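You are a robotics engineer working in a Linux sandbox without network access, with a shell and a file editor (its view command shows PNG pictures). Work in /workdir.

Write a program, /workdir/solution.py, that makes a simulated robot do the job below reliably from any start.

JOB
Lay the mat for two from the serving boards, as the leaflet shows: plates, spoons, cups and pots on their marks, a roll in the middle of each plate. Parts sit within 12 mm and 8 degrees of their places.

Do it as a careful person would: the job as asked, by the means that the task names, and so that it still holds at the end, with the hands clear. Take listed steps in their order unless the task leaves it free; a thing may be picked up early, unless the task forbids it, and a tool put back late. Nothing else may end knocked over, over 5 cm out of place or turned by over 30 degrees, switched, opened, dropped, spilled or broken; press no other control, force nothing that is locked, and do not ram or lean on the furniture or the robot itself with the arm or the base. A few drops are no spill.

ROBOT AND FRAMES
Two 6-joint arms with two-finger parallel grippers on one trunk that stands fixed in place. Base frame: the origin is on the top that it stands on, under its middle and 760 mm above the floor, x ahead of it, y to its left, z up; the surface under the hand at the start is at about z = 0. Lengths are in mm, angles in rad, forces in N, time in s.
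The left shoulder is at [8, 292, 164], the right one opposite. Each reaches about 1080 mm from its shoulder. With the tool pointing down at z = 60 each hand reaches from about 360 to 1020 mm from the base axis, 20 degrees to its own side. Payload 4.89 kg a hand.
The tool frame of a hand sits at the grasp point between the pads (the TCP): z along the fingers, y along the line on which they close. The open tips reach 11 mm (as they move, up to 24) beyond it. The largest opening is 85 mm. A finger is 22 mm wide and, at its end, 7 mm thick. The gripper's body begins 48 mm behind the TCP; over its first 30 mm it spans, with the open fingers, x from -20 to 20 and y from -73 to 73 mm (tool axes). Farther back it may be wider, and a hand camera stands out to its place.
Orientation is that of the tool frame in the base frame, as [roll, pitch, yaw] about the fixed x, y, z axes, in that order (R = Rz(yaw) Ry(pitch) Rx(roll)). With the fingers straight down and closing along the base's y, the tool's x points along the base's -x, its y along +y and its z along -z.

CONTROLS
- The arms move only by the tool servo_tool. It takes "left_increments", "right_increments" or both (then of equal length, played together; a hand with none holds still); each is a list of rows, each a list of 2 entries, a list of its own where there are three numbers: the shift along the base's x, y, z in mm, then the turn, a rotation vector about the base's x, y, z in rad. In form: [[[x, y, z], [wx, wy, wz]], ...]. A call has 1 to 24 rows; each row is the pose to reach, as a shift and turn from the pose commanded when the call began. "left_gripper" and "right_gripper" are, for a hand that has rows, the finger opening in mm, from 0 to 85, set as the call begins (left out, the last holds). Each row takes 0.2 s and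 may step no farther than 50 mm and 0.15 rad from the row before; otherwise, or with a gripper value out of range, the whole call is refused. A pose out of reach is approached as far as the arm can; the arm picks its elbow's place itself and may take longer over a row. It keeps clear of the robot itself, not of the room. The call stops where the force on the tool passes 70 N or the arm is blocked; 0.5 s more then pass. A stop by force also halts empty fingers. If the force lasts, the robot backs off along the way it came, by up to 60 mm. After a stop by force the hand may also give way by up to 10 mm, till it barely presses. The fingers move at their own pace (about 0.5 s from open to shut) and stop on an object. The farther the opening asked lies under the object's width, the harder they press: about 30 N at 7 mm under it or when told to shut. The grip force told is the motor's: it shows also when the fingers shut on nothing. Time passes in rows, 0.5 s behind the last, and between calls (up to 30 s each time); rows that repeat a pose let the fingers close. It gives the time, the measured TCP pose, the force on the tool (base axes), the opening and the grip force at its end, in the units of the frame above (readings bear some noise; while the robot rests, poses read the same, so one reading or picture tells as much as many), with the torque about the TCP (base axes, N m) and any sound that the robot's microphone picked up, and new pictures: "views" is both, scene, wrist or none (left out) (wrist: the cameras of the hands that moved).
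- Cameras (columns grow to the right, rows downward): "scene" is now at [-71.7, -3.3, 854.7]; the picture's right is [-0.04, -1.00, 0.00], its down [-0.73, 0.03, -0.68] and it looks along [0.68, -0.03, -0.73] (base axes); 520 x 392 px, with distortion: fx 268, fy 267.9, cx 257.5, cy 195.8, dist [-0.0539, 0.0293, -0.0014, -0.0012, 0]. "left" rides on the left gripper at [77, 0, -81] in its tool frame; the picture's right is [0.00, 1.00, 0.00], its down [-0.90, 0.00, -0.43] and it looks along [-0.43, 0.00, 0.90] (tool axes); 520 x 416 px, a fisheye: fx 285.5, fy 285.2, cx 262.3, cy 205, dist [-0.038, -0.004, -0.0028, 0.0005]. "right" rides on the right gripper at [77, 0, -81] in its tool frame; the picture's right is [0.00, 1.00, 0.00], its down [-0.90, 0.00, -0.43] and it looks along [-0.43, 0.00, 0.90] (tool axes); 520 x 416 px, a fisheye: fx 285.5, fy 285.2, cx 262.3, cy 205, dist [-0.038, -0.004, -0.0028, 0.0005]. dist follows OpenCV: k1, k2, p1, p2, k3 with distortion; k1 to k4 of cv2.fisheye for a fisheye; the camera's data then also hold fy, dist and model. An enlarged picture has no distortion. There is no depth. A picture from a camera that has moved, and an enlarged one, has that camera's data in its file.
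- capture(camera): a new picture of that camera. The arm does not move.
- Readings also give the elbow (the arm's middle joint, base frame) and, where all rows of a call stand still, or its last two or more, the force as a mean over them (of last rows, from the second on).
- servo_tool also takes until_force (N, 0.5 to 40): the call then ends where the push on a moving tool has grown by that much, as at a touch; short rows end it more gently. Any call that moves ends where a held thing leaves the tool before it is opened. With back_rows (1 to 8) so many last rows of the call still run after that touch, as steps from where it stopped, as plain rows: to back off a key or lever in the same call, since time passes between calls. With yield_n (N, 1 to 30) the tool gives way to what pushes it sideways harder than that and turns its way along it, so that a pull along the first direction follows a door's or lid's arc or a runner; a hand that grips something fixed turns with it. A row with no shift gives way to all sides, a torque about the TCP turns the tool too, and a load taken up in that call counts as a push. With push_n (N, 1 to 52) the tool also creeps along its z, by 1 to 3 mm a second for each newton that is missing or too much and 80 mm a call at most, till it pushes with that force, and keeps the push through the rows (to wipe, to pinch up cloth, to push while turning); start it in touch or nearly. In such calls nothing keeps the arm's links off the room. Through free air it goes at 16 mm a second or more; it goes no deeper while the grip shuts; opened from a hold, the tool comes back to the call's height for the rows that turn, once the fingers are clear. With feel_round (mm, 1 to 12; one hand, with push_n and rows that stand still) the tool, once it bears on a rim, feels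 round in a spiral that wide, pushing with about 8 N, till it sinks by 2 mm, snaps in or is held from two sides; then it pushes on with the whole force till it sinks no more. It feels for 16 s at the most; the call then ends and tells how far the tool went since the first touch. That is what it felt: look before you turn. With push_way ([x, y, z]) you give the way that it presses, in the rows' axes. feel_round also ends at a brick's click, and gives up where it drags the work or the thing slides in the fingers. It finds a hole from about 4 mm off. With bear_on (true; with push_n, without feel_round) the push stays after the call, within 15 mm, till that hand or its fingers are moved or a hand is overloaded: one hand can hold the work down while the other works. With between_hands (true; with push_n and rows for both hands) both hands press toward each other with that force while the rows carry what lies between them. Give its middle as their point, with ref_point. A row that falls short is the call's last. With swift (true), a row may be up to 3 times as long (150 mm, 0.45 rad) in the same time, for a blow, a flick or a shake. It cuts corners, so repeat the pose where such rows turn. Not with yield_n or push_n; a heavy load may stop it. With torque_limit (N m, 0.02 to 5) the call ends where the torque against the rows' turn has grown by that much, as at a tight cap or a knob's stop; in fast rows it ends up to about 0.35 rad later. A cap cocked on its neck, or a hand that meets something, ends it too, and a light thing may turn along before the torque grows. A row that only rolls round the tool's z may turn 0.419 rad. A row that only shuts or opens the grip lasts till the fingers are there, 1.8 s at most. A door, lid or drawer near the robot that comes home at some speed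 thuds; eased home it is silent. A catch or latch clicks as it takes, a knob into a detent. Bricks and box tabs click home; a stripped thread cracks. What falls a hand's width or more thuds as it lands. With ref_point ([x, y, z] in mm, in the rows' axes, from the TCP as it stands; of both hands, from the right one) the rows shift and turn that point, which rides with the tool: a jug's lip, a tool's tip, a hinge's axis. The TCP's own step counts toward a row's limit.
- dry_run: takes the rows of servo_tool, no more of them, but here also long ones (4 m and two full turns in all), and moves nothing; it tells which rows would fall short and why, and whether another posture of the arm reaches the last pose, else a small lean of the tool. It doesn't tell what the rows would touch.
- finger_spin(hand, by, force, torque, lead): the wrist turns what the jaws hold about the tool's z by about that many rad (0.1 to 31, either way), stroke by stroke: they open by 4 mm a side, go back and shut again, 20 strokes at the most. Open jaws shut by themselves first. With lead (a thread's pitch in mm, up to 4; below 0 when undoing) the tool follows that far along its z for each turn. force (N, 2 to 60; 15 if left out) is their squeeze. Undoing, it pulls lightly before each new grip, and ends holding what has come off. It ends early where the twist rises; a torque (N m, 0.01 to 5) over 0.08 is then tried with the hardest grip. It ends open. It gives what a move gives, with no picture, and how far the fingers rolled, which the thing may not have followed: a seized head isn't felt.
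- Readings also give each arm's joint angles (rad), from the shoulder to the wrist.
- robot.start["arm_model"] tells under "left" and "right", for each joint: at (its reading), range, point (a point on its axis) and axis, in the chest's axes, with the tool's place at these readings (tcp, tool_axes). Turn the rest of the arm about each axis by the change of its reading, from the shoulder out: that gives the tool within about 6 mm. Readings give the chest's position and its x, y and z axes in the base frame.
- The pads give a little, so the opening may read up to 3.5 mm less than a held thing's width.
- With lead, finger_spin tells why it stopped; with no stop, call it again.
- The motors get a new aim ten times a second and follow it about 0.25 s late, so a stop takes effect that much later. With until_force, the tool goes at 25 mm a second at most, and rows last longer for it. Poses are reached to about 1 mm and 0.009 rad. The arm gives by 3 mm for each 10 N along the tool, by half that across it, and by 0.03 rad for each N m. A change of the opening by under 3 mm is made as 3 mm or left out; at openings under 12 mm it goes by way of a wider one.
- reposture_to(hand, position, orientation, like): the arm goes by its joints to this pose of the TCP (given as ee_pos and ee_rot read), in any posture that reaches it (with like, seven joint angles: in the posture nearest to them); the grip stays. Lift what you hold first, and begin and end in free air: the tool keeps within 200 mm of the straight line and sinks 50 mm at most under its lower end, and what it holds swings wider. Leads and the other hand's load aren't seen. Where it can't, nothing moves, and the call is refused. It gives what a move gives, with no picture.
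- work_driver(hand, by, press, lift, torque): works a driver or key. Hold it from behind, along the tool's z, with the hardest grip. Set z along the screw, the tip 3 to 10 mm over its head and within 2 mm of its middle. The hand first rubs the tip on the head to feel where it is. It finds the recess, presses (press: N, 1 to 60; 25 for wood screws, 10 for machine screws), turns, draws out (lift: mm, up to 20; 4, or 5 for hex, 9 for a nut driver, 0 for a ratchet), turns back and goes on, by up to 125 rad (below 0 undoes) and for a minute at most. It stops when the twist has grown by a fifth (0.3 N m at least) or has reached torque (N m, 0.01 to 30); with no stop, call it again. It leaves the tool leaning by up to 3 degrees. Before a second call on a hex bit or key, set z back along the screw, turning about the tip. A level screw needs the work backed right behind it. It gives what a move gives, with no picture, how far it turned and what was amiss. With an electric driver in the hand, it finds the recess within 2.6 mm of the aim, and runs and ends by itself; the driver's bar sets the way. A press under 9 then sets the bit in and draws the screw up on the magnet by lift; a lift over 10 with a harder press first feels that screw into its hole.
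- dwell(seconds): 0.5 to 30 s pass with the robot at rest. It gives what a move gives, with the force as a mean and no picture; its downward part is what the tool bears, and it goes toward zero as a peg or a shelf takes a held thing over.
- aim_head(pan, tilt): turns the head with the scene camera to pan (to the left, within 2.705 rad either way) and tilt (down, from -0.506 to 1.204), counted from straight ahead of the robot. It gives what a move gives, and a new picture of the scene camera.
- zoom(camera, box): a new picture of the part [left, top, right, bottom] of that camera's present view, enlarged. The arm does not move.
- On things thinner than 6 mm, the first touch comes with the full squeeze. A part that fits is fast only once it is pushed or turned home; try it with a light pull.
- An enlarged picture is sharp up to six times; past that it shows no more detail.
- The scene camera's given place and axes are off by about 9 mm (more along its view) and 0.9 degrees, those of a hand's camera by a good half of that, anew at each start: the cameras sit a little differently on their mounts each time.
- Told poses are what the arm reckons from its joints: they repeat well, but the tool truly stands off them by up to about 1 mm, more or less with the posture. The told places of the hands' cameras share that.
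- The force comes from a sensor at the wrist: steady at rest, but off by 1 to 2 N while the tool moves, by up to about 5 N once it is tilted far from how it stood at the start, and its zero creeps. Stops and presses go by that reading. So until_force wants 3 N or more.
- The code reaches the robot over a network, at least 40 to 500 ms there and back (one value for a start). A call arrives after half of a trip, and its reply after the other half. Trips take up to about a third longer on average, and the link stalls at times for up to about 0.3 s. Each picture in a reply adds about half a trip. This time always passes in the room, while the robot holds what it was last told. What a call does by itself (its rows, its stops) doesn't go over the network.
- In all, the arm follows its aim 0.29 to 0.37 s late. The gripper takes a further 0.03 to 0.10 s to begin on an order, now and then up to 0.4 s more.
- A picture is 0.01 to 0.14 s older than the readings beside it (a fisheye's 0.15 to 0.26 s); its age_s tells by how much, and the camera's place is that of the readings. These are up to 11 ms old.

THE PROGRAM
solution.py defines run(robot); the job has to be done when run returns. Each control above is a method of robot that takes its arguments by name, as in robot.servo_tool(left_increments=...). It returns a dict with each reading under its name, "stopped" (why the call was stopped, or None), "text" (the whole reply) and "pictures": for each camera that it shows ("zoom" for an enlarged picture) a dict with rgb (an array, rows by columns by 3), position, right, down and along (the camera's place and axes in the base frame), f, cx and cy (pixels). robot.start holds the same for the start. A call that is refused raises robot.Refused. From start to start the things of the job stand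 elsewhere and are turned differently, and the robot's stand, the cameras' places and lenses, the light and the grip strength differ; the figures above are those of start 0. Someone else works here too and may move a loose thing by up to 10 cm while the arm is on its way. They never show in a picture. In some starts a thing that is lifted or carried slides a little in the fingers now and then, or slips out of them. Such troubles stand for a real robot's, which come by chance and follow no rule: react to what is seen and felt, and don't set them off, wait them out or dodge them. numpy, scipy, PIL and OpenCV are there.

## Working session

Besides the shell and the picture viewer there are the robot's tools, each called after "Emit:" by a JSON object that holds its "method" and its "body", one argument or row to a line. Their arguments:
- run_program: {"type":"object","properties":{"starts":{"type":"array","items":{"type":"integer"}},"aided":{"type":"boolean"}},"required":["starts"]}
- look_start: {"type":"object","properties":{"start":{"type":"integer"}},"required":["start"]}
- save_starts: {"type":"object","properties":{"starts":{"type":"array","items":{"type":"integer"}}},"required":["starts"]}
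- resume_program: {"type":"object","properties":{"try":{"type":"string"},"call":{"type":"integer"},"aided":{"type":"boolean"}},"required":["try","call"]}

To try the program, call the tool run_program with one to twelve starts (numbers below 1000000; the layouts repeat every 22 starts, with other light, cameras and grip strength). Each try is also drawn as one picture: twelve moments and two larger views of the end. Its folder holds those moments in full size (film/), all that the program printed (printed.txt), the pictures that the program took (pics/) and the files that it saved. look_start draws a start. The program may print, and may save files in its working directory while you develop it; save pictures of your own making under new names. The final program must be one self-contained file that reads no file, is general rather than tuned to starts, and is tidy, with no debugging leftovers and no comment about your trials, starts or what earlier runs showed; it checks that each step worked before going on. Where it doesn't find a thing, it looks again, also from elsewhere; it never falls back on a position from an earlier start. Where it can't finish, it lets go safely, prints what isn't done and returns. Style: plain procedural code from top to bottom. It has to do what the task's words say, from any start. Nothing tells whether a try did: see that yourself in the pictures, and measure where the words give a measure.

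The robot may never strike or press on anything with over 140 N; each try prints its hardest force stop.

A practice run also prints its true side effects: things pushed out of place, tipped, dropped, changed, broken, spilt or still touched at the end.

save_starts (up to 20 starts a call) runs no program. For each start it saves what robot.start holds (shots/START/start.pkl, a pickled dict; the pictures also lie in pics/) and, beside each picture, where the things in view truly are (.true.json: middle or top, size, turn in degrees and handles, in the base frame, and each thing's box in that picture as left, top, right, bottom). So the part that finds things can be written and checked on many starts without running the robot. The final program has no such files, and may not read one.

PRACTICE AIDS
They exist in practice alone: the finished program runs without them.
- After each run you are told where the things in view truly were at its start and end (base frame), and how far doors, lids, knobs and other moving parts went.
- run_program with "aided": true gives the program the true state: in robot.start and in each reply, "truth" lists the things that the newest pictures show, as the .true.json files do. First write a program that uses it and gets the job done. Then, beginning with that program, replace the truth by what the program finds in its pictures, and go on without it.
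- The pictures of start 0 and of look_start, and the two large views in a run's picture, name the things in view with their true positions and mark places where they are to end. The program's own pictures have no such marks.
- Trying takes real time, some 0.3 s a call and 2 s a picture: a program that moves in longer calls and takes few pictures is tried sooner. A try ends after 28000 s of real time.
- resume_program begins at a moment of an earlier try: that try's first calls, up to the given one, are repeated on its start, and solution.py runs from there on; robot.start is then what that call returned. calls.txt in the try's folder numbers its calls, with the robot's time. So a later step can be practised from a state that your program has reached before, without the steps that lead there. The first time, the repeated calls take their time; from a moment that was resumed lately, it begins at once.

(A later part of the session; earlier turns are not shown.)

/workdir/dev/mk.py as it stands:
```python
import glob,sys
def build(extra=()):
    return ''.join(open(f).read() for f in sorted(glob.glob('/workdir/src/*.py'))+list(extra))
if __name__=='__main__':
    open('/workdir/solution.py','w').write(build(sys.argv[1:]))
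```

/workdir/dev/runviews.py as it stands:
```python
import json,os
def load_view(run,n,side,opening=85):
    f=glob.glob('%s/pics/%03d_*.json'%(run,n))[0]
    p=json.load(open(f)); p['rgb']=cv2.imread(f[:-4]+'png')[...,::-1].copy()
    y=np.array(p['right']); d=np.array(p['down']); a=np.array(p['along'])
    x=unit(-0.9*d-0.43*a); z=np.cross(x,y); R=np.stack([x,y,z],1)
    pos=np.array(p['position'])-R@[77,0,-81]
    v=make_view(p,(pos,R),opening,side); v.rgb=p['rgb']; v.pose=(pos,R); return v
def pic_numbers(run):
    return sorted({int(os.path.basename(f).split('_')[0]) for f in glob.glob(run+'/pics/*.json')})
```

```bash
cd /workdir && cat src/f_plan.py
```

```text
# ---------------------------------------------------------------- room to move

ROOMY = 45.0
# Profiles as (radius, height).
PLATE_PROFILE = [(0, -11.5), (71, -11.5), (90, 10), (115, 12.5)]
FLASK_PROFILE = [(38, 0), (38, 205), (30, 225), (30, 253), (0, 253)]
# Boxes around the clutter beside the work space, from the mat's middle: the bottle, the bags and the low things.
KEEP_OUT = np.array([[(-260, 785, -50), (-150, 1000, 238)], [(-700, -260, -50), (-310, 260, 86)],
                     [(-700, -1000, -50), (-260, 1000, 44)]])


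def lofted(loops, spacing):
    """Points on the surface that is stretched over a row of loops."""
    points = []
    for a, b in zip(loops, loops[1:]):
        for share in np.linspace(0, 1, int(length(b - a).max() / spacing) + 2):
            points.append(evenly(a + share * (b - a), spacing))
    return np.concatenate(points)


def skin(kind, spacing):
    """Points on a part's surface, in its own frame."""
    part = PARTS[kind]
    if kind == "plate":
        return lofted([ring(radius, z) for radius, z in PLATE_PROFILE], spacing)
    if kind == "spoon":
        bowl = lofted([part.edges[0], ring(0, -8) + BOWL], spacing)
        return np.concatenate([bowl] + [evenly(line, spacing) for line in part.edges[1:]])
    return lofted([part.hull[0] * UP] + part.hull + [part.hull[-1] * UP], spacing)


def leaflet_skin(mat):
    """The leaflet stands along the mat's near edge, leaning back on its props."""
    wedge = np.array([(-153, 0, -4), (-249, 0, 284), (-262, 0, 284), (-298, 0, -4), (-153, 0, -4)], float)
    return from_frame(mat, lofted([wedge * UP + [-255, -212, 0], wedge - [0, 212, 0], wedge + [0, 212, 0],
                                   wedge * UP + [-255, 212, 0]], 8))


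def obstacles(job, hand, without=None):
    """A search tree of surface points for each thing that stands about."""
    side = job.sides[hand]
    clouds = {key: placed(pose, skin(key[1], 4)) for key, pose in job.parts.items() if key != without}
    clouds.update(leaflet=side.leaflet, flask=side.flask)
    return {name: cKDTree(points) for name, points in clouds.items() if len(points)}


def gaps(trees, centres, radii):
    """For each obstacle and each pose, the least gap to the balls."""
    result = np.full((len(trees),) + centres.shape[:2], ROOMY)
    radii = np.broadcast_to(radii, centres.shape[:2])
    for row, tree in zip(result, trees.values()):
        near = length(centres - np.clip(centres, tree.mins, tree.maxes)) - radii < ROOMY
        row[near] = tree.query(centres[near], distance_upper_bound=ROOMY + radii.max(initial=0))[0] - radii[near]
    return np.minimum(result.min(2), ROOMY)


def headroom(side, centres, radii):
    """For each pose, the balls' least gap to the ground and to the clutter around the work space."""
    local = into_frame(side.mat, centres)
    distances = [length(local - np.clip(local, low, high)) for low, high in KEEP_OUT]
    return (np.min(distances + [centres[..., 2] - ground(side, centres)], 0) - radii).min(1)


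def travel(job, hand, goal, opening):
    """Take the empty hand to a pose, high over everything."""
    trees, options = obstacles(job, hand), []
    for rear in (0, 0.12, 0.25, 0.4):
        path = by_joints(hand, hand_pose(job, hand), goal, rear)
        centres, radii = arm_balls(hand, path, 85)
        gap = np.min([*gaps(trees, centres, radii), headroom(job.sides[hand], centres, radii) + 10,
                      (centres[..., 2] - radii).min(1) - 70, np.full(len(centres), 25)], 0)
        options.append((min(gap[0], gap[-1]) - gap.min() + 5 * rear, gap.min(), path))
    _, gap, path = min(options, key=lambda option: option[0])
    if gap < -15:
        raise Trouble(f"the {hand} hand finds no free way")
    follow(job, hand, path, opening=opening)


# ---------------------------------------------------------------- planning a move

# Finger openings: to come down around the part, to hold it, the width then felt, and to let it go.
FINGERS = {"plate": (24, 0, 14, 24), "spoon": (22, 0, 8, 17), "cup": (74, 44, 54, 66),
           "salt pot": (56, 27, 36, 48), "toothpick pot": (56, 27, 36, 48), "roll": (72, 48, 54, 62)}
RIM_SLIDE = 45.0
HOVER_HEIGHT = 140.0


def stances(kind, pose):
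    """All the poses that look the same as this one: a standing round part may be spun about its axis."""
    if kind in ("spoon", "roll") or is_lying(pose):
        return chain(pose)
    return chain(*[(pose[0], pose[1] @ turn("z", yaw)) for yaw in np.arange(24) * np.pi / 12])


def grips(side, kind, pose):
    """The ways to hold a part, as tool poses in its frame, each with its cost."""
    if kind == "plate":
        for slope, spin in product((0.57, 0.7), (-np.pi / 2, np.pi / 2)):
            rot = turn("y", slope - np.pi / 2) @ DOWN
            depth, gap = 41 - 23 * slope - tip_reach(12), 25 * np.sin(slope) - 0.9
            yield ([-115, 0, 11] + depth * rot[:, 2] - (gap / 2 + 1.5) * rot[:, 0], rot @ turn("z", spin)), 0
        return
    if is_lying(pose):
        height, leans = 6, np.radians([45, 55, 65, 90, 105, 120])
    else:
        height, leans = {"spoon": (4, [-0.3, 0, 0.3]), "roll": (7, [-0.3, 0, 0.3])}.get(kind, (16, [0, 0.25, 0.5]))
    floor = max(ground(side, pose[0] + ring(32, 0)).max() + 2.5, lowest(kind, *pose) + 1.5)
    balls = hand_balls(FINGERS[kind][2])
    for lean, spin in product(leans, (0, np.pi)):
        rot = turn("y", -lean) @ DOWN @ turn("z", spin)
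        tool = compose(pose, (height * UP, rot))
        short = max(floor - (placed(tool, balls[:, :3])[:, 2] - balls[:, 3]).min(), 0)
        yield (height * UP + short / tool[1][2, 2] * rot[:, 2], rot), 20 * abs(lean - (0.8 if is_lying(pose) else 0))


def approach(kind, tool):
    """The poses on the way in: hovering, and down beside the part. A plate's rim is then taken from the side."""
    entry = tool[0] - (RIM_SLIDE if kind == "plate" else 0) * tool[1][..., 2], tool[1]
    return raised(entry, np.maximum(HOVER_HEIGHT - entry[0][..., 2], 60)), entry


def rate_stops(job, key, trees, poses, grip, opening, setting_down):
    """The cost of taking or leaving the part in each pose, and which obstacles are in the way there."""
    hand, kind = key
    tool = compose(poses, grip)
    hover, entry = approach(kind, tool)
    path = chain(tool, *[(a[0] + share * (b[0] - a[0]), tool[1])
                         for a, b, share in [(tool, entry, 0.5)] + [(entry, hover, s) for s in (0, 0.2, 0.4, 0.7, 1)]])
    centres, radii = arm_balls(hand, path, opening)
    possible = (within_reach(hand, path) & (headroom(job.sides[hand], centres, radii) > 0)).reshape(7, -1).all(0)
    gap = np.zeros((len(trees), len(possible)))
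    gap[:, possible] = gaps(trees, centres[np.tile(possible, 7)], radii).reshape(len(trees), 7, possible.sum()).min(1)
    for i, name in enumerate(trees):
        if name in job.parts and possible.any() and (kind, name[1]) != ("roll", "plate"):
            room = own_room(job, key, name, trees[name], poses, setting_down)
            gap[i] = np.minimum(gap[i], room)
    toll = np.array([[shifting_cost(job, key, name)] for name in trees])
    cost = np.where(gap < 1.5, toll, 60 * np.exp(-gap / 7)).sum(0)
    return np.where(possible, cost, np.inf), gap < 1.5


def own_room(job, key, name, tree, poses, setting_down):
    """The gap between the part, going straight up or down, and another one. A plate leaves room to take that one."""
    points = placed(poses, skin(key[1], 7))
    if not setting_down:
        above = tree.data[tree.data[:, 2] > points[0, :, 2].max() - 8]
        return ROOMY if not len(above) or cKDTree(above[:, :2]).query(points[0, :, :2])[0].min() > 2.5 else 0.0
    spare = 18 if key[1] == "plate" and not on_mark(job, name) else 2
    return cKDTree(tree.data[:, :2]).query(points[..., :2], distance_upper_bound=70)[0].min(1) - spare


def shifting_cost(job, key, name):
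    """The cost of having to clear an obstacle away first."""
    if name not in job.parts or name[1] == "plate":
        return np.inf
    return 3000 if on_mark(job, name) else 1000


def load_points(kind, grip):
    """Points on the held part, in its frame. A plate pinched by its rim sags."""
    if kind != "plate":
        return skin(kind, 7)
    points, rim = skin(kind, 16), np.array([-110, 0, 11])
    sag = turn("y", np.arcsin(-grip[1][2, 2]) - 0.05)
    return np.r_[points, (points - rim) @ sag.T + rim]


def carry_path(job, key, trees, start, goal, grip):
    """The cost and the tool's path for carrying a part: as low as is safe, and keeping it upright."""
    hand, kind = key
    top = start[1] @ goal[1].T @ UP
    tip = unit(np.cross(top, UP)) * np.arccos(np.clip(top[2], -1, 1))
    yaw = yaw_of((goal[1] @ (Rotation.from_rotvec(tip).as_matrix() @ start[1]).T)[:, 0])
    load, best = load_points(kind, grip), (np.inf, None)
    all_known = all(other in job.parts for other in MARKS if other[0] == hand)
    lifts = (125, 160, 200, 235) if kind == "plate" else (25, 45, 70, 100, 130) if all_known else (110, 140)
    for lift, spin, timing in product(lifts, (yaw, yaw - np.copysign(2 * np.pi, yaw)), ((0, 1), (0, 0.5), (0.5, 1))):
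        cost = 0.2 * lift + 3 * abs(spin) + (timing != (0, 1))
        if cost > best[0]:
            continue
        share = np.linspace(0, 1, int(max(length(goal[0] - start[0]) / 12, 14 * abs(spin), 14 * length(tip))) + 3)
        turned = np.interp(share, timing, (0, 1))
        pos = start[0] + share[:, None] * (goal[0] - start[0])
        pos[:, 2] = max(start[0][2], goal[0][2]) + lift
        poses = pos, turn("z", spin * turned) @ Rotation.from_rotvec(turned[:, None] * tip).as_matrix() @ start[1]
        path = compose(poses, grip)
        if not within_reach(hand, path).all():
            continue
        centres, radii = arm_balls(hand, path, FINGERS[kind][2])
        if headroom(job.sides[hand], centres, radii).min() < 8 or placed(poses, load)[..., 2].min() < BOARD_TOP + 8:
            continue
        gap = min(gaps(trees, centres, radii).min(), gaps(trees, placed(poses, load), 4).min())
        cost += 150 * np.exp(-gap / 10)
        if gap > 3 and cost < best[0]:
            best = cost, path
    return best


def plan_move(job, key, goals):
    """The best way to take a part to one of the goals (pose, cost), or None. It may name parts to clear away first."""
    hand, kind = key
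    trees, starts = obstacles(job, hand, key), stances(kind, job.parts[key])
    ends = chain(*[stances(kind, pose) for pose, _ in goals])
    end_costs = np.repeat([cost for _, cost in goals], len(ends[0]) // len(goals))
    options = []
    for grip, grip_cost in grips(job.sides[hand], kind, job.parts[key]):
        take, before = rate_stops(job, key, trees, starts, grip, FINGERS[kind][0], False)
        leave, after = rate_stops(job, key, trees, ends, grip, FINGERS[kind][3], True)
        tools = compose(starts, grip)
        for pos, rot in job.sides[hand].failed:
            take += 100 * ((length(tools[0] - pos) < 20) & (angle_between(tools[1], rot) < 0.2))
        first, last = arm_joints(hand, *tools), arm_joints(hand, *compose(ends, grip))
        costs = take[:, None] + leave + end_costs + grip_cost + 3 * np.abs(first[:, None] - last).sum(2)
        for i, j in zip(*np.unravel_index(np.argsort(costs, None)[:8], costs.shape)):
            options.append(SimpleNamespace(
                key=key, grip=grip, cost=costs[i, j], start=(starts[0][i], starts[1][i]), goal=(ends[0][j], ends[1][j]),
                blockers=[name for name, flag in zip(trees, before[:, i] | after[:, j]) if flag]))
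    plans = []
    for plan in sorted(options, key=lambda option: option.cost):
        if np.isfinite(plan.cost) and len(plans) < 4:
            others = {name: tree for name, tree in trees.items() if name not in plan.blockers}
            cost, plan.path = carry_path(job, key, others, plan.start, plan.goal, plan.grip)
            plan.cost += cost
            if plan.path is not None:
                plans.append(plan)
    return min(plans, key=lambda plan: plan.cost, default=None)


def parking_goals(job, key, rotations, keep_free):
    """Flat spots on the mat or the board, clear of other things, of the marks served earlier and of `keep_free`."""
    hand, kind = key
    side, order = job.sides[hand], list(MARKS)
    clouds = [tree.data for tree in obstacles(job, hand, key).values()] + [keep_free]
    clouds += [placed(mark_pose(job, other), skin(other[1], 6)) for other in order[:order.index(key)]]
    others, goals = cKDTree(np.concatenate(clouds)[:, :2]), []
    for (frame, half), rot in product(((side.mat, MAT_HALF), (side.board, BOARD_HALF)), rotations):
        if frame is None:
            continue
        centres = from_frame(frame, level_grid(-half, half, 12, -lowest(kind, np.zeros(3), rot)).reshape(-1, 3))
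        points = centres[:, None] + skin(kind, 14) @ rot.T
        fits = ((np.abs(into_frame(frame, points)[..., :2]) < half - 10).all((1, 2))
                & (SIDE[hand] * into_frame(side.mat, centres)[:, 1] > -50)
                & (length(centres - mark_pose(job, key)[0]) > 40) & (length(centres - job.parts[key][0]) > 30))
        room = np.minimum(others.query(points[fits, :, :2], distance_upper_bound=60)[0].min(1, initial=60), 60)
        askew = angle_between(rot, mark_pose(job, key)[1]) if kind in ("spoon", "roll") else 0
        goals += [((pos, rot), 200 * np.exp(-gap / 15) + 0.04 * length(pos - job.parts[key][0]) + 20 * askew)
                  for pos, gap in zip(centres[fits], room) if gap > 10]
    chosen = []
    for pose, cost in sorted(goals, key=lambda goal: goal[1]):
        if all(length(pose[0] - other[0]) > 40 or angle_between(pose[1], other[1]) > 0.1 for other, _ in chosen):
            chosen.append((pose, cost))
        if len(chosen) == (6 if len(rotations) == 1 else 60):
            break
    return chosen


def plan_parking(job, key, keep_free):
    """A move that puts a part aside; one that lies on its side is stood up, or else laid where that is easy."""
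    level = turn("z", np.arange(16) * np.pi / 8)
    choices = [level if key[1] in ("spoon", "roll") else level[:1]]
    if is_lying(job.parts[key]):
        choices.append(level[6:11] @ LYING)
    for rotations in choices:
        goals = parking_goals(job, key, rotations, keep_free)
        plan = plan_move(job, key, goals) if goals else None
        if plan:
            return plan
    return None


def next_move(job, key):
    """The next move on the way to getting a part onto its mark, or None."""
    pos, rot = mark_pose(job, key)
    goals = [((pos + shift * rot[:, 1], rot), 8 * abs(shift)) for shift in ((0, -3, 3) if key[1] == "spoon" else (0,))]
    keep_free = np.zeros((0, 3))
    plan = plan_move(job, key, goals) or plan_parking(job, key, keep_free)
    for _ in range(3):
        if not plan or not plan.blockers:
            return plan
        tools = chain(compose(plan.start, plan.grip), compose(plan.goal, plan.grip))
        balls = arm_balls(plan.key[0], chain(tools, approach(plan.key[1], tools)[1]), 60)[0].reshape(-1, 3)
        keep_free = np.r_[keep_free, balls[balls[:, 2] < 110], placed(plan.goal, skin(plan.key[1], 8))]
        plan = plan_parking(job, plan.blockers[0], keep_free)
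    return None
```

```bash
cd /workdir && cat src/g_job.py; cat dev/log.py; cat dev/replay.py
```

```text
# ---------------------------------------------------------------- the marks

# The parts in the leaflet's order, each with the hand that serves it and its mark on the mat (x, y, yaw).
MARKS = {
    ("right", "plate"): (25.5, -182, 0), ("left", "plate"): (25.5, 118, 0),
    ("right", "spoon"): (38.5, -36.3, np.pi), ("left", "spoon"): (38.5, 264.2, np.pi),
    ("right", "cup"): (-108.7, -36.4, 0), ("left", "cup"): (-108.7, 264, 0),
    ("left", "toothpick pot"): (-118.7, 39.6, 0), ("right", "salt pot"): (-118.6, -277.3, 0),
    ("right", "roll"): (25.5, -182, np.pi / 2), ("left", "roll"): (25.5, 118, np.pi / 2),
}


def mark_pose(job, key):
    """Where a part belongs. A roll goes between its mark and the middle of the plate that stands there."""
    hand, kind = key
    mat, (x, y, yaw) = job.sides[hand].mat, MARKS[key]
    pos = from_frame(mat, [x, y, PARTS[kind].size[2]])
    if kind == "roll":
        pos[2] += 2
        if on_mark(job, (hand, "plate")):
            pos[:2] = (pos[:2] + job.parts[hand, "plate"][0][:2]) / 2
    return pos, turn("z", mat[3] + yaw)


def on_mark(job, key):
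    """Whether a part was seen in its place. The bar is strict until it has been met or tried for a few times."""
    if key not in job.parts:
        return False
    (pos, rot), (wanted, wanted_rot) = job.parts[key], mark_pose(job, key)
    strict = job.tries[key] < 3 and key not in job.laid
    shift, twist = (6.0, 0.07) if strict else (9.0, 0.11)
    turned = abs(wrap(yaw_of(rot[:, 0]) - yaw_of(wanted_rot[:, 0]), np.pi if key[1] == "roll" and not strict else 2 * np.pi))
    return bool(length((pos - wanted)[:2]) < shift and abs(pos[2] - wanted[2]) < 9 and rot[2, 2] > np.cos(0.15)
                and (turned < twist or key[1] not in ("spoon", "roll")))


# ---------------------------------------------------------------- looking

# Where the hand stands for a survey of its side: from the mat's middle x and y outward, height, and yaw.
STATIONS = [(-70, 250, 330, 0), (-60, 40, 330, 0), (40, 130, 290, -1.4), (70, 400, 290, -1.4),
            (50, 620, 290, -1.4), (-60, 620, 330, 0), (-70, 470, 330, 0)]
CALIBRATION_STATION = (-20, 260, 300, 1.4)


def station_pose(job, hand, station):
    x, y, z, yaw = station
    pos, rot = from_frame(job.sides[hand].mat, [x, SIDE[hand] * y, z]), turn("z", SIDE[hand] * yaw) @ DOWN
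    inward = unit((SHOULDER * [1, SIDE[hand], 1] - pos) * [1, 1, 0])
    while arm_joints(hand, pos[None], rot[None])[0, 2] < 0.35:
        pos = pos + 5 * inward
    return pos, rot


def tour(job, hand, stations):
    views = []
    for station in stations:
        travel(job, hand, station_pose(job, hand, station), 85)
        views.append(take_view(job, hand))
    return views


def calibrate(job, hand):
    """Find the mat, and from its print the camera's true place on the hand and its white balance."""
    side = job.sides[hand]
    for x, y in ((600, 160), (660, 320), (560, 60)):
        follow(job, hand, by_joints(hand, hand_pose(job, hand), (np.array([x, SIDE[hand] * y, 380.0]), DOWN)), opening=85)
        side.mat = spot_sheet([take_view(job, hand, wide=True)], MAT_RED, MAT_HALF, MAT_TOP, TABLE_AREA)
        if side.mat is None:
            continue
        side.leaflet = leaflet_skin(side.mat)
        views = tour(job, hand, [CALIBRATION_STATION] + STATIONS)
        side.mat, correction, share = fit_print(views, side.mat, side.correction)
        if share > 0.45:
            break
    else:
        raise Trouble(f"the {hand} hand's camera does not find the mat")
    grid = from_frame(side.mat, level_grid((-120, -280), (120, 280), 8, 0))
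    tints = [sample(view.tint, project(view, grid))[sample(view.free, project(view, grid)) > 0.9] for view in views]
    side.correction, side.leaflet = correction, leaflet_skin(side.mat)
    side.white = (np.median(np.concatenate(tints), 0) - MAT_RED).astype(np.float32)
    for view in views:
        view.tint -= side.white
    locate(job, hand, views)


def area_of(side, *corners):
    """The bounds in the base frame of a rectangle that is given from the mat's middle."""
    corners = from_frame(side.mat, [(x, y, 0) for x, y in corners])
    return corners.min(0)[:2], corners.max(0)[:2]


def locate(job, hand, views):
    """Bring what is known of the hand's side up to date."""
    side = job.sides[hand]
    mat, _, share = fit_print(views, side.mat)
    if share < 0.3:
        rough = spot_sheet(views, MAT_RED, MAT_HALF, MAT_TOP, TABLE_AREA)
        mat, _, share = (mat, None, 0) if rough is None else fit_print(views, rough)
    if share > 0.3 and length((mat - side.mat) * [1, 1, 0, 250]) > 4:
        side.mat = mat
    area = area_of(side, (-320, -SIDE[hand] * 150), (180, SIDE[hand] * 800))
    side.board = spot_sheet(views, WOOD, BOARD_HALF, BOARD_TOP, area)
    for key in [key for key in MARKS if key[0] == hand]:
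        job.parts.pop(key, None)
        taken = [pose[0] for other, pose in job.parts.items() if other[1] == key[1]]
        found = job.sightings[key] = find(views, key[1], area, job.sightings.get(key), taken)
        if found:
            job.parts[key] = straightened(side, views, key[1], found.pose)
    flask = spot_sheet(views, FLASK_ORANGE, np.full(2, 31), 6, area_of(side, (-300, SIDE[hand] * 560), (0, SIDE[hand] * 830)))
    if flask is not None and all(length((flask[:3] - pose[0])[:2]) > 45 for pose in job.parts.values()):
        side.flask = flask[:3] * [1, 1, 0] + lofted([ring(*size) for size in FLASK_PROFILE], 6)
    job.laid = {key for key in MARKS if on_mark(job, key)}
    side.surveyed = job.moves


def survey(job, hand, twice=False):
    """Look the hand's side over; look again from other places if asked to, or if a part is missing."""
    views = []
    for number, shift in enumerate(((0, 0, 0, 0), (40, -90, 20, 0.6), (-40, 70, 30, -0.5))):
        views += tour(job, hand, np.add(STATIONS, shift))
        if number >= twice:
            locate(job, hand, views)
            if all(key in job.parts or job.tries[key] >= MOST_TRIES for key in MARKS if key[0] == hand):
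                return


def still_there(job, key):
    """A last look from close by. A doubt does not count if a survey has already settled it."""
    pose = job.parts[key]
    found = refine([take_view(job, key[0], wide=True)], key[1], [pose], (3, 3, 0.1, 0, 0, 0.03))
    settled = length(job.doubted.pop(key, np.inf) - pose[0]) < 4
    if settled or found.score > 0.1 and length(found.pose[0] - pose[0]) < 10:
        return True
    job.doubted[key] = pose[0]
    return False


# ---------------------------------------------------------------- handling

MOST_TRIES = 7
GENTLE = 3.5


def rim_arc(tool):
    """The tool's path up from a pinched rim while the plate tips about the far side of its foot."""
    span, drop = 176.0, 24.5
    tilt = np.linspace(0, np.arcsin(-tool[1][2, 2]) - 0.15, 8)[:, None]
    ahead = span * (1 - np.cos(tilt)) + drop * np.sin(tilt)
    high = span * np.sin(tilt) - drop * (1 - np.cos(tilt))
    return tool[0] + ahead * unit(tool[1][:, 2] * [1, 1, 0]) + high * UP, np.tile(tool[1], (8, 1, 1))


def backwards(path):
    return path[0][::-1], path[1][::-1]


def squeeze_part(job, key):
    """Close the fingers, on a roll in two gentle steps. Tells whether they hold the part."""
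    hand, kind = key
    _, squeeze, width, loose = FINGERS[kind]
    for opening in (loose, squeeze) if kind == "roll" else (squeeze,):
        set_fingers(job, hand, opening)
    return holds(job, hand) and job.readings[hand + "_width"] < width + 10


def reach_for(job, key, tool):
    """Bring the open fingers around a part, looking at it once more on the way."""
    hand, kind = key
    hover, entry = approach(kind, tool)
    travel(job, hand, hover, FINGERS[kind][0])
    near = raised(entry, 10 if kind == "plate" else 45)
    if creep(job, hand, chain(near), GENTLE) < 4 and not still_there(job, key):
        trouble = f"the {kind} is not where it was seen"
    elif length(hand_pose(job, hand)[0] - near[0]) > 4 or creep(job, hand, chain(entry, tool), GENTLE, 4) > 5:
        trouble = f"the fingers met something on their way to the {kind}"
        job.sides[hand].failed.append(tool)
    else:
        return
    way_out = [entry] if hand_pose(job, hand)[0][2] < entry[0][2] else []
    follow(job, hand, straight(hand_pose(job, hand), *way_out, hover), 15)
    raise Trouble(trouble)


def set_down(job, key, tool):
    """Lower the held part until it stands, feeling twice if need be. Gives how far it stopped short."""
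    hand, kind = key
    if kind == "plate":
        path, force = backwards(rim_arc(tool)), 20
    else:
        path, force = chain(raised(tool, -0.5 if kind == "roll" else -5)), GENTLE
    for _ in range(2):
        below = path[0][:, 2] < hand_pose(job, hand)[0][2]
        short = creep(job, hand, (path[0][below], path[1][below]), force) if below.any() else 0
        if short < 10:
            break
    return short


def let_go(job, key):
    """Open the fingers and draw the hand up and away."""
    hand, kind = key
    set_fingers(job, hand, FINGERS[kind][3])
    hover, entry = approach(kind, hand_pose(job, hand))
    follow(job, hand, straight(hand_pose(job, hand), entry, hover), 15)


def carry_out(job, plan):
    """Pick a part up and set it down. Whatever happens, the hand ends empty and above the table."""
    key = hand, kind = plan.key
    take = compose(plan.start, plan.grip)
    reach_for(job, key, take)
    leave = compose(plan.goal, (plan.start[1].T @ (hand_pose(job, hand)[0] - plan.start[0]), plan.grip[1]))
    job.sightings[key] = SimpleNamespace(pose=plan.goal, score=np.inf)
    try:
        if not squeeze_part(job, key):
            job.sides[hand].failed.append(take)
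            raise Trouble(f"the fingers missed the {kind}")
        lift_off = (rim_arc(take), 14) if kind == "plate" else (raised(hand_pose(job, hand), 10), 2)
        for path, step in (lift_off, (next(zip(*plan.path)), 14), (plan.path, 24)):
            follow(job, hand, path, step)
            if not holds(job, hand):
                raise Trouble(f"the {kind} slipped out")
        if set_down(job, key, leave) > 45 and holds(job, hand):
            follow(job, hand, backwards(plan.path), 14)
            set_down(job, key, take)
            raise Trouble(f"something is in the way of the {kind}")
    except (Trouble, job.robot.Refused):
        pose = hand_pose(job, hand)
        if holds(job, hand) and pose[0][2] > take[0][2] + 10:
            set_down(job, key, raised(pose, min(take[0][2], leave[0][2]) - pose[0][2]))
        raise
    finally:
        let_go(job, key)


def serve(job, key):
    """One move toward getting a part onto its mark, and a survey to see what came of it."""
    hand = key[0]
    job.tries[key] += 1
    try:
        plan = next_move(job, key) if key in job.parts else None
        if plan is None:
            job.tries[key] += 1
            raise Trouble(f"the {hand} {key[1]} is " + ("out of reach" if key in job.parts else "not to be seen"))
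        hand = plan.key[0]
        job.moves += 1
        carry_out(job, plan)
    except Trouble as trouble:
        print(f"{trouble}; looking again")
        survey(job, hand, twice=True)
    else:
        survey(job, hand)


def lay_the_mat(job):
    for hand in SIDE:
        calibrate(job, hand)
    while True:
        waiting = [key for key in MARKS if not on_mark(job, key) and job.tries[key] < MOST_TRIES
                   and (key[1] != "roll" or on_mark(job, (key[0], "plate")))]
        stale = [hand for hand in SIDE if job.sides[hand].surveyed < job.moves]
        if waiting:
            serve(job, waiting[0])
        elif stale:
            survey(job, stale[0])
        else:
            return


def run(robot):
    job = SimpleNamespace(robot=robot, readings=dict(robot.start), parts={}, laid=set(), sightings={}, doubted={}, tries=dict.fromkeys(MARKS, 0), moves=0)
    job.sides = {hand: SimpleNamespace(correction=np.zeros(6), white=np.zeros(2, np.float32), mat=None, board=None,
                                       leaflet=np.zeros((0, 3)), flask=np.zeros((0, 3)), failed=[], surveyed=-1) for hand in SIDE}
    try:
        for hand in SIDE:
            pose = hand_pose(job, hand)
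            follow(job, hand, straight(pose, raised(pose, 380 - pose[0][2])))
        lay_the_mat(job)
    except (Trouble, robot.Refused) as trouble:
        print(f"stopped: {trouble}")
    missing = [f"{kind} ({hand})" for hand, kind in MARKS if not on_mark(job, (hand, kind))]
    print("not done: " + ", ".join(missing) if missing else "the mat is laid")


# ---- development logging
import pickle as _pk, time as _time
np.set_printoptions(precision=1, suppress=True, linewidth=200)
_LOG = open("log.txt", "w")
_TRUTH = {}
_KIND = {'dinner plate': 'plate', 'table spoon': 'spoon', 'steel cup': 'cup', 'salt pot': 'salt pot', 'toothpick pot': 'toothpick pot', 'bread roll': 'roll'}
_N = [0]
_SEEN = []
def _log(*a):
    print("[%d]" % _N[0], *a, file=_LOG, flush=True)
_print = print
class _Robot:
    def __init__(self, r):
        self.r = r; self.start = r.start; self.Refused = r.Refused
    def __getattr__(self, name):
        f = getattr(self.r, name)
        def g(**k):
            _N[0] += 1
            out = f(**k)
            if out.get("truth"):
                _SEEN.extend(out["truth"])
            if name == "servo_tool":
                h = "left" if "left_increments" in k else "right"
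                if out["stopped"] or "until_force" in k or (h + "_gripper" in k and len(k[h + "_increments"]) == 4) or "sound" in out["text"].lower() or np.linalg.norm(out[h + "_force"]) > 4:
                    _log("    servo", h[0], len(k[h + "_increments"]), "uf", k.get("until_force"), "pos", np.array(out[h + "_ee_pos"]), "F", np.array(out[h + "_force"]), "w", out[h + "_width"], "ff", out[h + "_finger_force"], "|", (out["stopped"] or "")[:70], [l for l in out["text"].splitlines() if "sound" in l.lower()])
            return out
        return g
_locate, _carry_out, _run, _set_fingers, _fit_print, _refine, _find, _holds = locate, carry_out, run, set_fingers, fit_print, refine, find, holds
_LAST = [None]
def refine(*a):
    r = _refine(*a); _LAST[0] = r if _LAST[0] is None or r.score > _LAST[0].score else _LAST[0]
    return r
_SC = {}
def find(views, kind, *a):
    _LAST[0] = None
    r = _find(views, kind, *a); _SC[kind] = r.score if r else _LAST[0] and _LAST[0].score
    return r
def fit_print(*a):
    r = _fit_print(*a); _log("  print", r[0] * [1, 1, 1, 1000], r[1], "%.2f" % r[2]); return r
def locate(job, hand, views):
    t0 = _time.process_time()
    _locate(job, hand, views)
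    side = job.sides[hand]; _T = list({(t["name"], tuple(t["centre"])): t for t in _SEEN}.values())
    _log("  locate", hand, "%.1fs" % (_time.process_time() - t0), "clock", job.readings["clock"], "board", side.board, "flask", len(side.flask))
    for key in MARKS:
        if key[0] != hand: continue
        if key not in job.parts:
            _log("     MISSING", key, _SC.get(key[1])); continue
        p, r = job.parts[key]
        T = [t for t in _SEEN if _KIND.get(t["name"]) == key[1] and t["centre"][0] > 450]
        T = [t for t in T if np.hypot(*(np.array(t["centre"]) - p)[:2]) < 60]
        e = ""
        if T:
            t = T[-1]; e = "err %s yaw %.1f tilt %d" % (p - t["centre"], wrap(np.degrees(yaw_of(r[:, 0])) - t["yaw"], 360) if key[1] in ("spoon", "roll") else 0, t["tilt"])
        _log("     %-13s" % key[1], p, "yaw %.1f tilt %.0f sc %.2f" % (np.degrees(yaw_of(r[:, 0])), np.degrees(np.arccos(min(r[2, 2], 1))), _SC[key[1]] or 0), "ON" if on_mark(job, key) else "  ", e)
    _SEEN.clear()
    _SURVEYS.append(dict(hand=hand, pics=[v.number for v in views], side=dict(mat=side.mat, correction=side.correction, white=side.white, board=side.board), parts=dict(job.parts), truth=_T))
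    _pk.dump(_SURVEYS, open("surveys.pkl", "wb"))
def carry_out(job, plan):
    t = compose(plan.start, plan.grip); u = compose(plan.goal, plan.grip)
    _log("MOVE", plan.key, "cost %.0f" % plan.cost, plan.start[0], "->", plan.goal[0], "tool", t[0], (t[1][:, 2] * 10), u[0], u[1][:, 2] * 10, "lift %.0f" % (plan.path[0][0, 2] - t[0][2]))
    try:
        _carry_out(job, plan)
    except Trouble as e:
        _log("TROUBLE", e); raise
_SURVEYS = []
_P = [0]
_take_view = take_view
def take_view(*a, **k):
    v = _take_view(*a, **k); _P[0] += 1; v.number = _P[0]; return v
_still = still_there
def still_there(job, key):
    _LAST[0] = None
    r = _still(job, key); _log("    close look", r, _LAST[0].pose[0] - job.parts[key][0], "%.2f" % _LAST[0].score); return r
def holds(job, h):
    r = _holds(job, h)
    if not r: _log("    holds", r, job.readings[h + "_width"], job.readings[h + "_finger_force"], np.array(job.readings[h + "_force"]), np.array(job.readings[h + "_wrist_torque"]) * 100)
    return r
def run(robot):
    _run(_Robot(robot))
# offline access to the surveys of a logged run
import sys,glob,pickle,time,resource
sys.path.insert(0,'/workdir/dev')
from mk import build
exec(build())
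exec(open('/workdir/dev/runviews.py').read())
np.set_printoptions(precision=1,suppress=True,linewidth=200)
KIND = {'dinner plate': 'plate', 'table spoon': 'spoon', 'steel cup': 'cup', 'salt pot': 'salt pot', 'toothpick pot': 'toothpick pot', 'bread roll': 'roll'}
def surveys(run): return pickle.load(open('/workdir/runs/%s/surveys.pkl'%run,'rb'))
def side_of(S):
    d=S['side']; return SimpleNamespace(leaflet=leaflet_skin(d['mat']),flask=np.zeros((0,3)),failed=[],surveyed=0,**d)
def views_of(run,S,side=None):
    side=side or side_of(S); nums=pic_numbers('/workdir/runs/'+run)
    return [load_view('/workdir/runs/'+run,nums[i],side) for i in S['pics']]
def area_for(S):
    return area_of(side_of(S),(-320,-SIDE[S['hand']]*150),(180,SIDE[S['hand']]*800))
def rss(): return resource.getrusage(resource.RUSAGE_SELF).ru_maxrss//1024
```

```bash
cd /workdir && cat runs/043_start58/printed.txt | cut -c1-200; grep -n "MOVE\|TROUBLE\|MISSING\|holds" runs/043_start58/log.txt | cut -c1-220
```

```text
the right hand was held up on its way (stopped in row 6 (right hand): the held thing left the tool; the commanded pose is now the measured one); looking again
the right hand was held up on its way (stopped in row 6 (right hand): the held thing left the tool; the commanded pose is now the measured one); looking again
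the right spoon is out of reach; looking again
the right spoon is out of reach; looking again
the right spoon is out of reach; looking again
the right cup is not to be seen; looking again
the right cup is not to be seen; looking again
the right cup is not to be seen; looking again
the right cup is not to be seen; looking again
not done: spoon (right), cup (right)
18:[38] MOVE ('right', 'cup') cost 50 [ 840.9 -342.    43. ] -> [ 854.  -551.4   42. ] tool [ 840.9 -342.    59. ] [  0.   0. -10.] [ 854.  -551.4   58. ] [  0.   0. -10.] lift 70
24:[52]     holds False 44.0 0.0 [ 0.2  0.3 -0.4] [-4.  8.  1.]
25:[58]     holds False 44.0 0.1 [ 0.2  0.4 -0.6] [-5.  8.  1.]
27:[60] TROUBLE the right hand was held up on its way (stopped in row 6 (right hand): the held thing left the tool; the commanded pose is now the measured one)
32:[88]      MISSING ('right', 'cup') 0.21750743882279286
42:[102] MOVE ('right', 'plate') cost 82 [ 673.2 -543.8   21.5] -> [ 785.1 -223.2   17.5] tool [ 645.  -649.    39.3] [ 2.   7.4 -6.4] [ 784.9 -332.1   35.3] [ 0.   7.6 -6.4] lift 160
54:[128]      MISSING ('right', 'cup') 0.21942970678322596
61:[142]      MISSING ('right', 'cup') 0.10268616404059275
68:[156]      MISSING ('right', 'cup') 0.10222394964256161
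71:[156] MOVE ('left', 'plate') cost 95 [616.4 483.2  21.5] -> [785.1  77.8  17.5] tool [693.5 560.2  39.3] [-5.4 -5.4 -6.4] [756.8 183.   35.3] [ 2.  -7.4 -6.4] lift 235
86:[182] MOVE ('left', 'plate') cost 29 [791.4  76.   17.5] -> [785.1  77.8  17.5] tool [736.8 170.3  35.3] [ 3.8 -6.6 -6.4] [730.5 172.1  35.3] [ 3.8 -6.6 -6.4] lift 125
101:[210] MOVE ('right', 'spoon') cost 46 [ 704.8 -386.1   14.5] -> [798.3 -77.5  12.5] tool [ 704.8 -386.1   35.2] [  0.   0. -10.] [798.3 -77.5  33.1] [  0.   0. -10.] lift 110
107:[218]     holds False 0.0 24.0 [-0.1 -0.9  0.5] [14. -5. -1.]
108:[218]     holds False 0.0 24.0 [-0.1 -0.9  0.5] [14. -5. -1.]
110:[220] TROUBLE the right hand was held up on its way (stopped in row 6 (right hand): the held thing left the tool; the commanded pose is now the measured one)
115:[248]      MISSING ('right', 'cup') 0.11168183964808891
122:[262]      MISSING ('right', 'cup') 0.10099068147287144
129:[290]      MISSING ('right', 'cup') 0.1197989427230725
136:[304]      MISSING ('right', 'cup') 0.0910560727413373
143:[332]      MISSING ('right', 'cup') 0.11459351511988705
150:[346]      MISSING ('right', 'cup') 0.10663412974138964
157:[374]      MISSING ('right', 'cup') 0.12688082069582018
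164:[388]      MISSING ('right', 'cup') 0.10456674183369179
167:[388] MOVE ('left', 'spoon') cost 58 [688.5 315.7  14.6] -> [798.  224.   12.5] tool [688.5 315.7  35.2] [  0.   0. -10.] [798.  224.   33.1] [  0.   0. -10.] lift 45
185:[441]      MISSING ('right', 'cup') 0.12942214690322995
192:[455]      MISSING ('right', 'cup') 0.10191315431226404
199:[483]      MISSING ('right', 'cup') 0.10100920814215485
206:[497]      MISSING ('right', 'cup') 0.10533961477119648
213:[525]      MISSING ('right', 'cup') 0.10756366082272367
220:[539]      MISSING ('right', 'cup') 0.09866242080323676
227:[567]      MISSING ('right', 'cup') 0.10094447639678215
230:[567] MOVE ('left', 'cup') cost 24 [859.7 316.   43. ] -> [650.8 223.6  40. ] tool [859.7 316.   59. ] [  0.   0. -10.] [650.8 223.6  56. ] [  0.   0. -10.] lift 45
244:[592] MOVE ('left', 'toothpick pot') cost 42 [854.3 559.3  44.5] -> [641.   -0.8  41. ] tool [854.3 559.3  60.5] [-0.4 -2.4 -9.7] [641.   -0.8  57. ] [-2.4 -0.6 -9.7] lift 100
258:[619] MOVE ('right', 'salt pot') cost 39 [ 858.3 -644.2   44.8] -> [ 640.8 -318.3   41. ] tool [ 858.3 -644.2   60.8] [ 2.1  1.3 -9.7] [ 640.8 -318.3   57. ] [ 1.2  2.1 -9.7] lift 110
270:[645]      MISSING ('right', 'cup') 0.16398906716062134
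273:[645] MOVE ('right', 'roll') cost 53 [ 907.  -478.2   24.7] -> [ 786.3 -225.1   26.5] tool [ 907.  -478.2   31.7] [  0.   0. -10.] [ 786.3 -225.1   33.5] [  0.   0. -10.] lift 112
285:[671]      MISSING ('right', 'cup') 0.1788079078355131
288:[671] MOVE ('left', 'roll') cost 45 [860.1 486.5  28.1] -> [784.7  80.1  26.5] tool [860.1 486.5  35.1] [  0.   0. -10.] [784.7  80.1  33.5] [  0.   0. -10.] lift 70
308:[712]      MISSING ('right', 'cup') 0.18867751473939437
```

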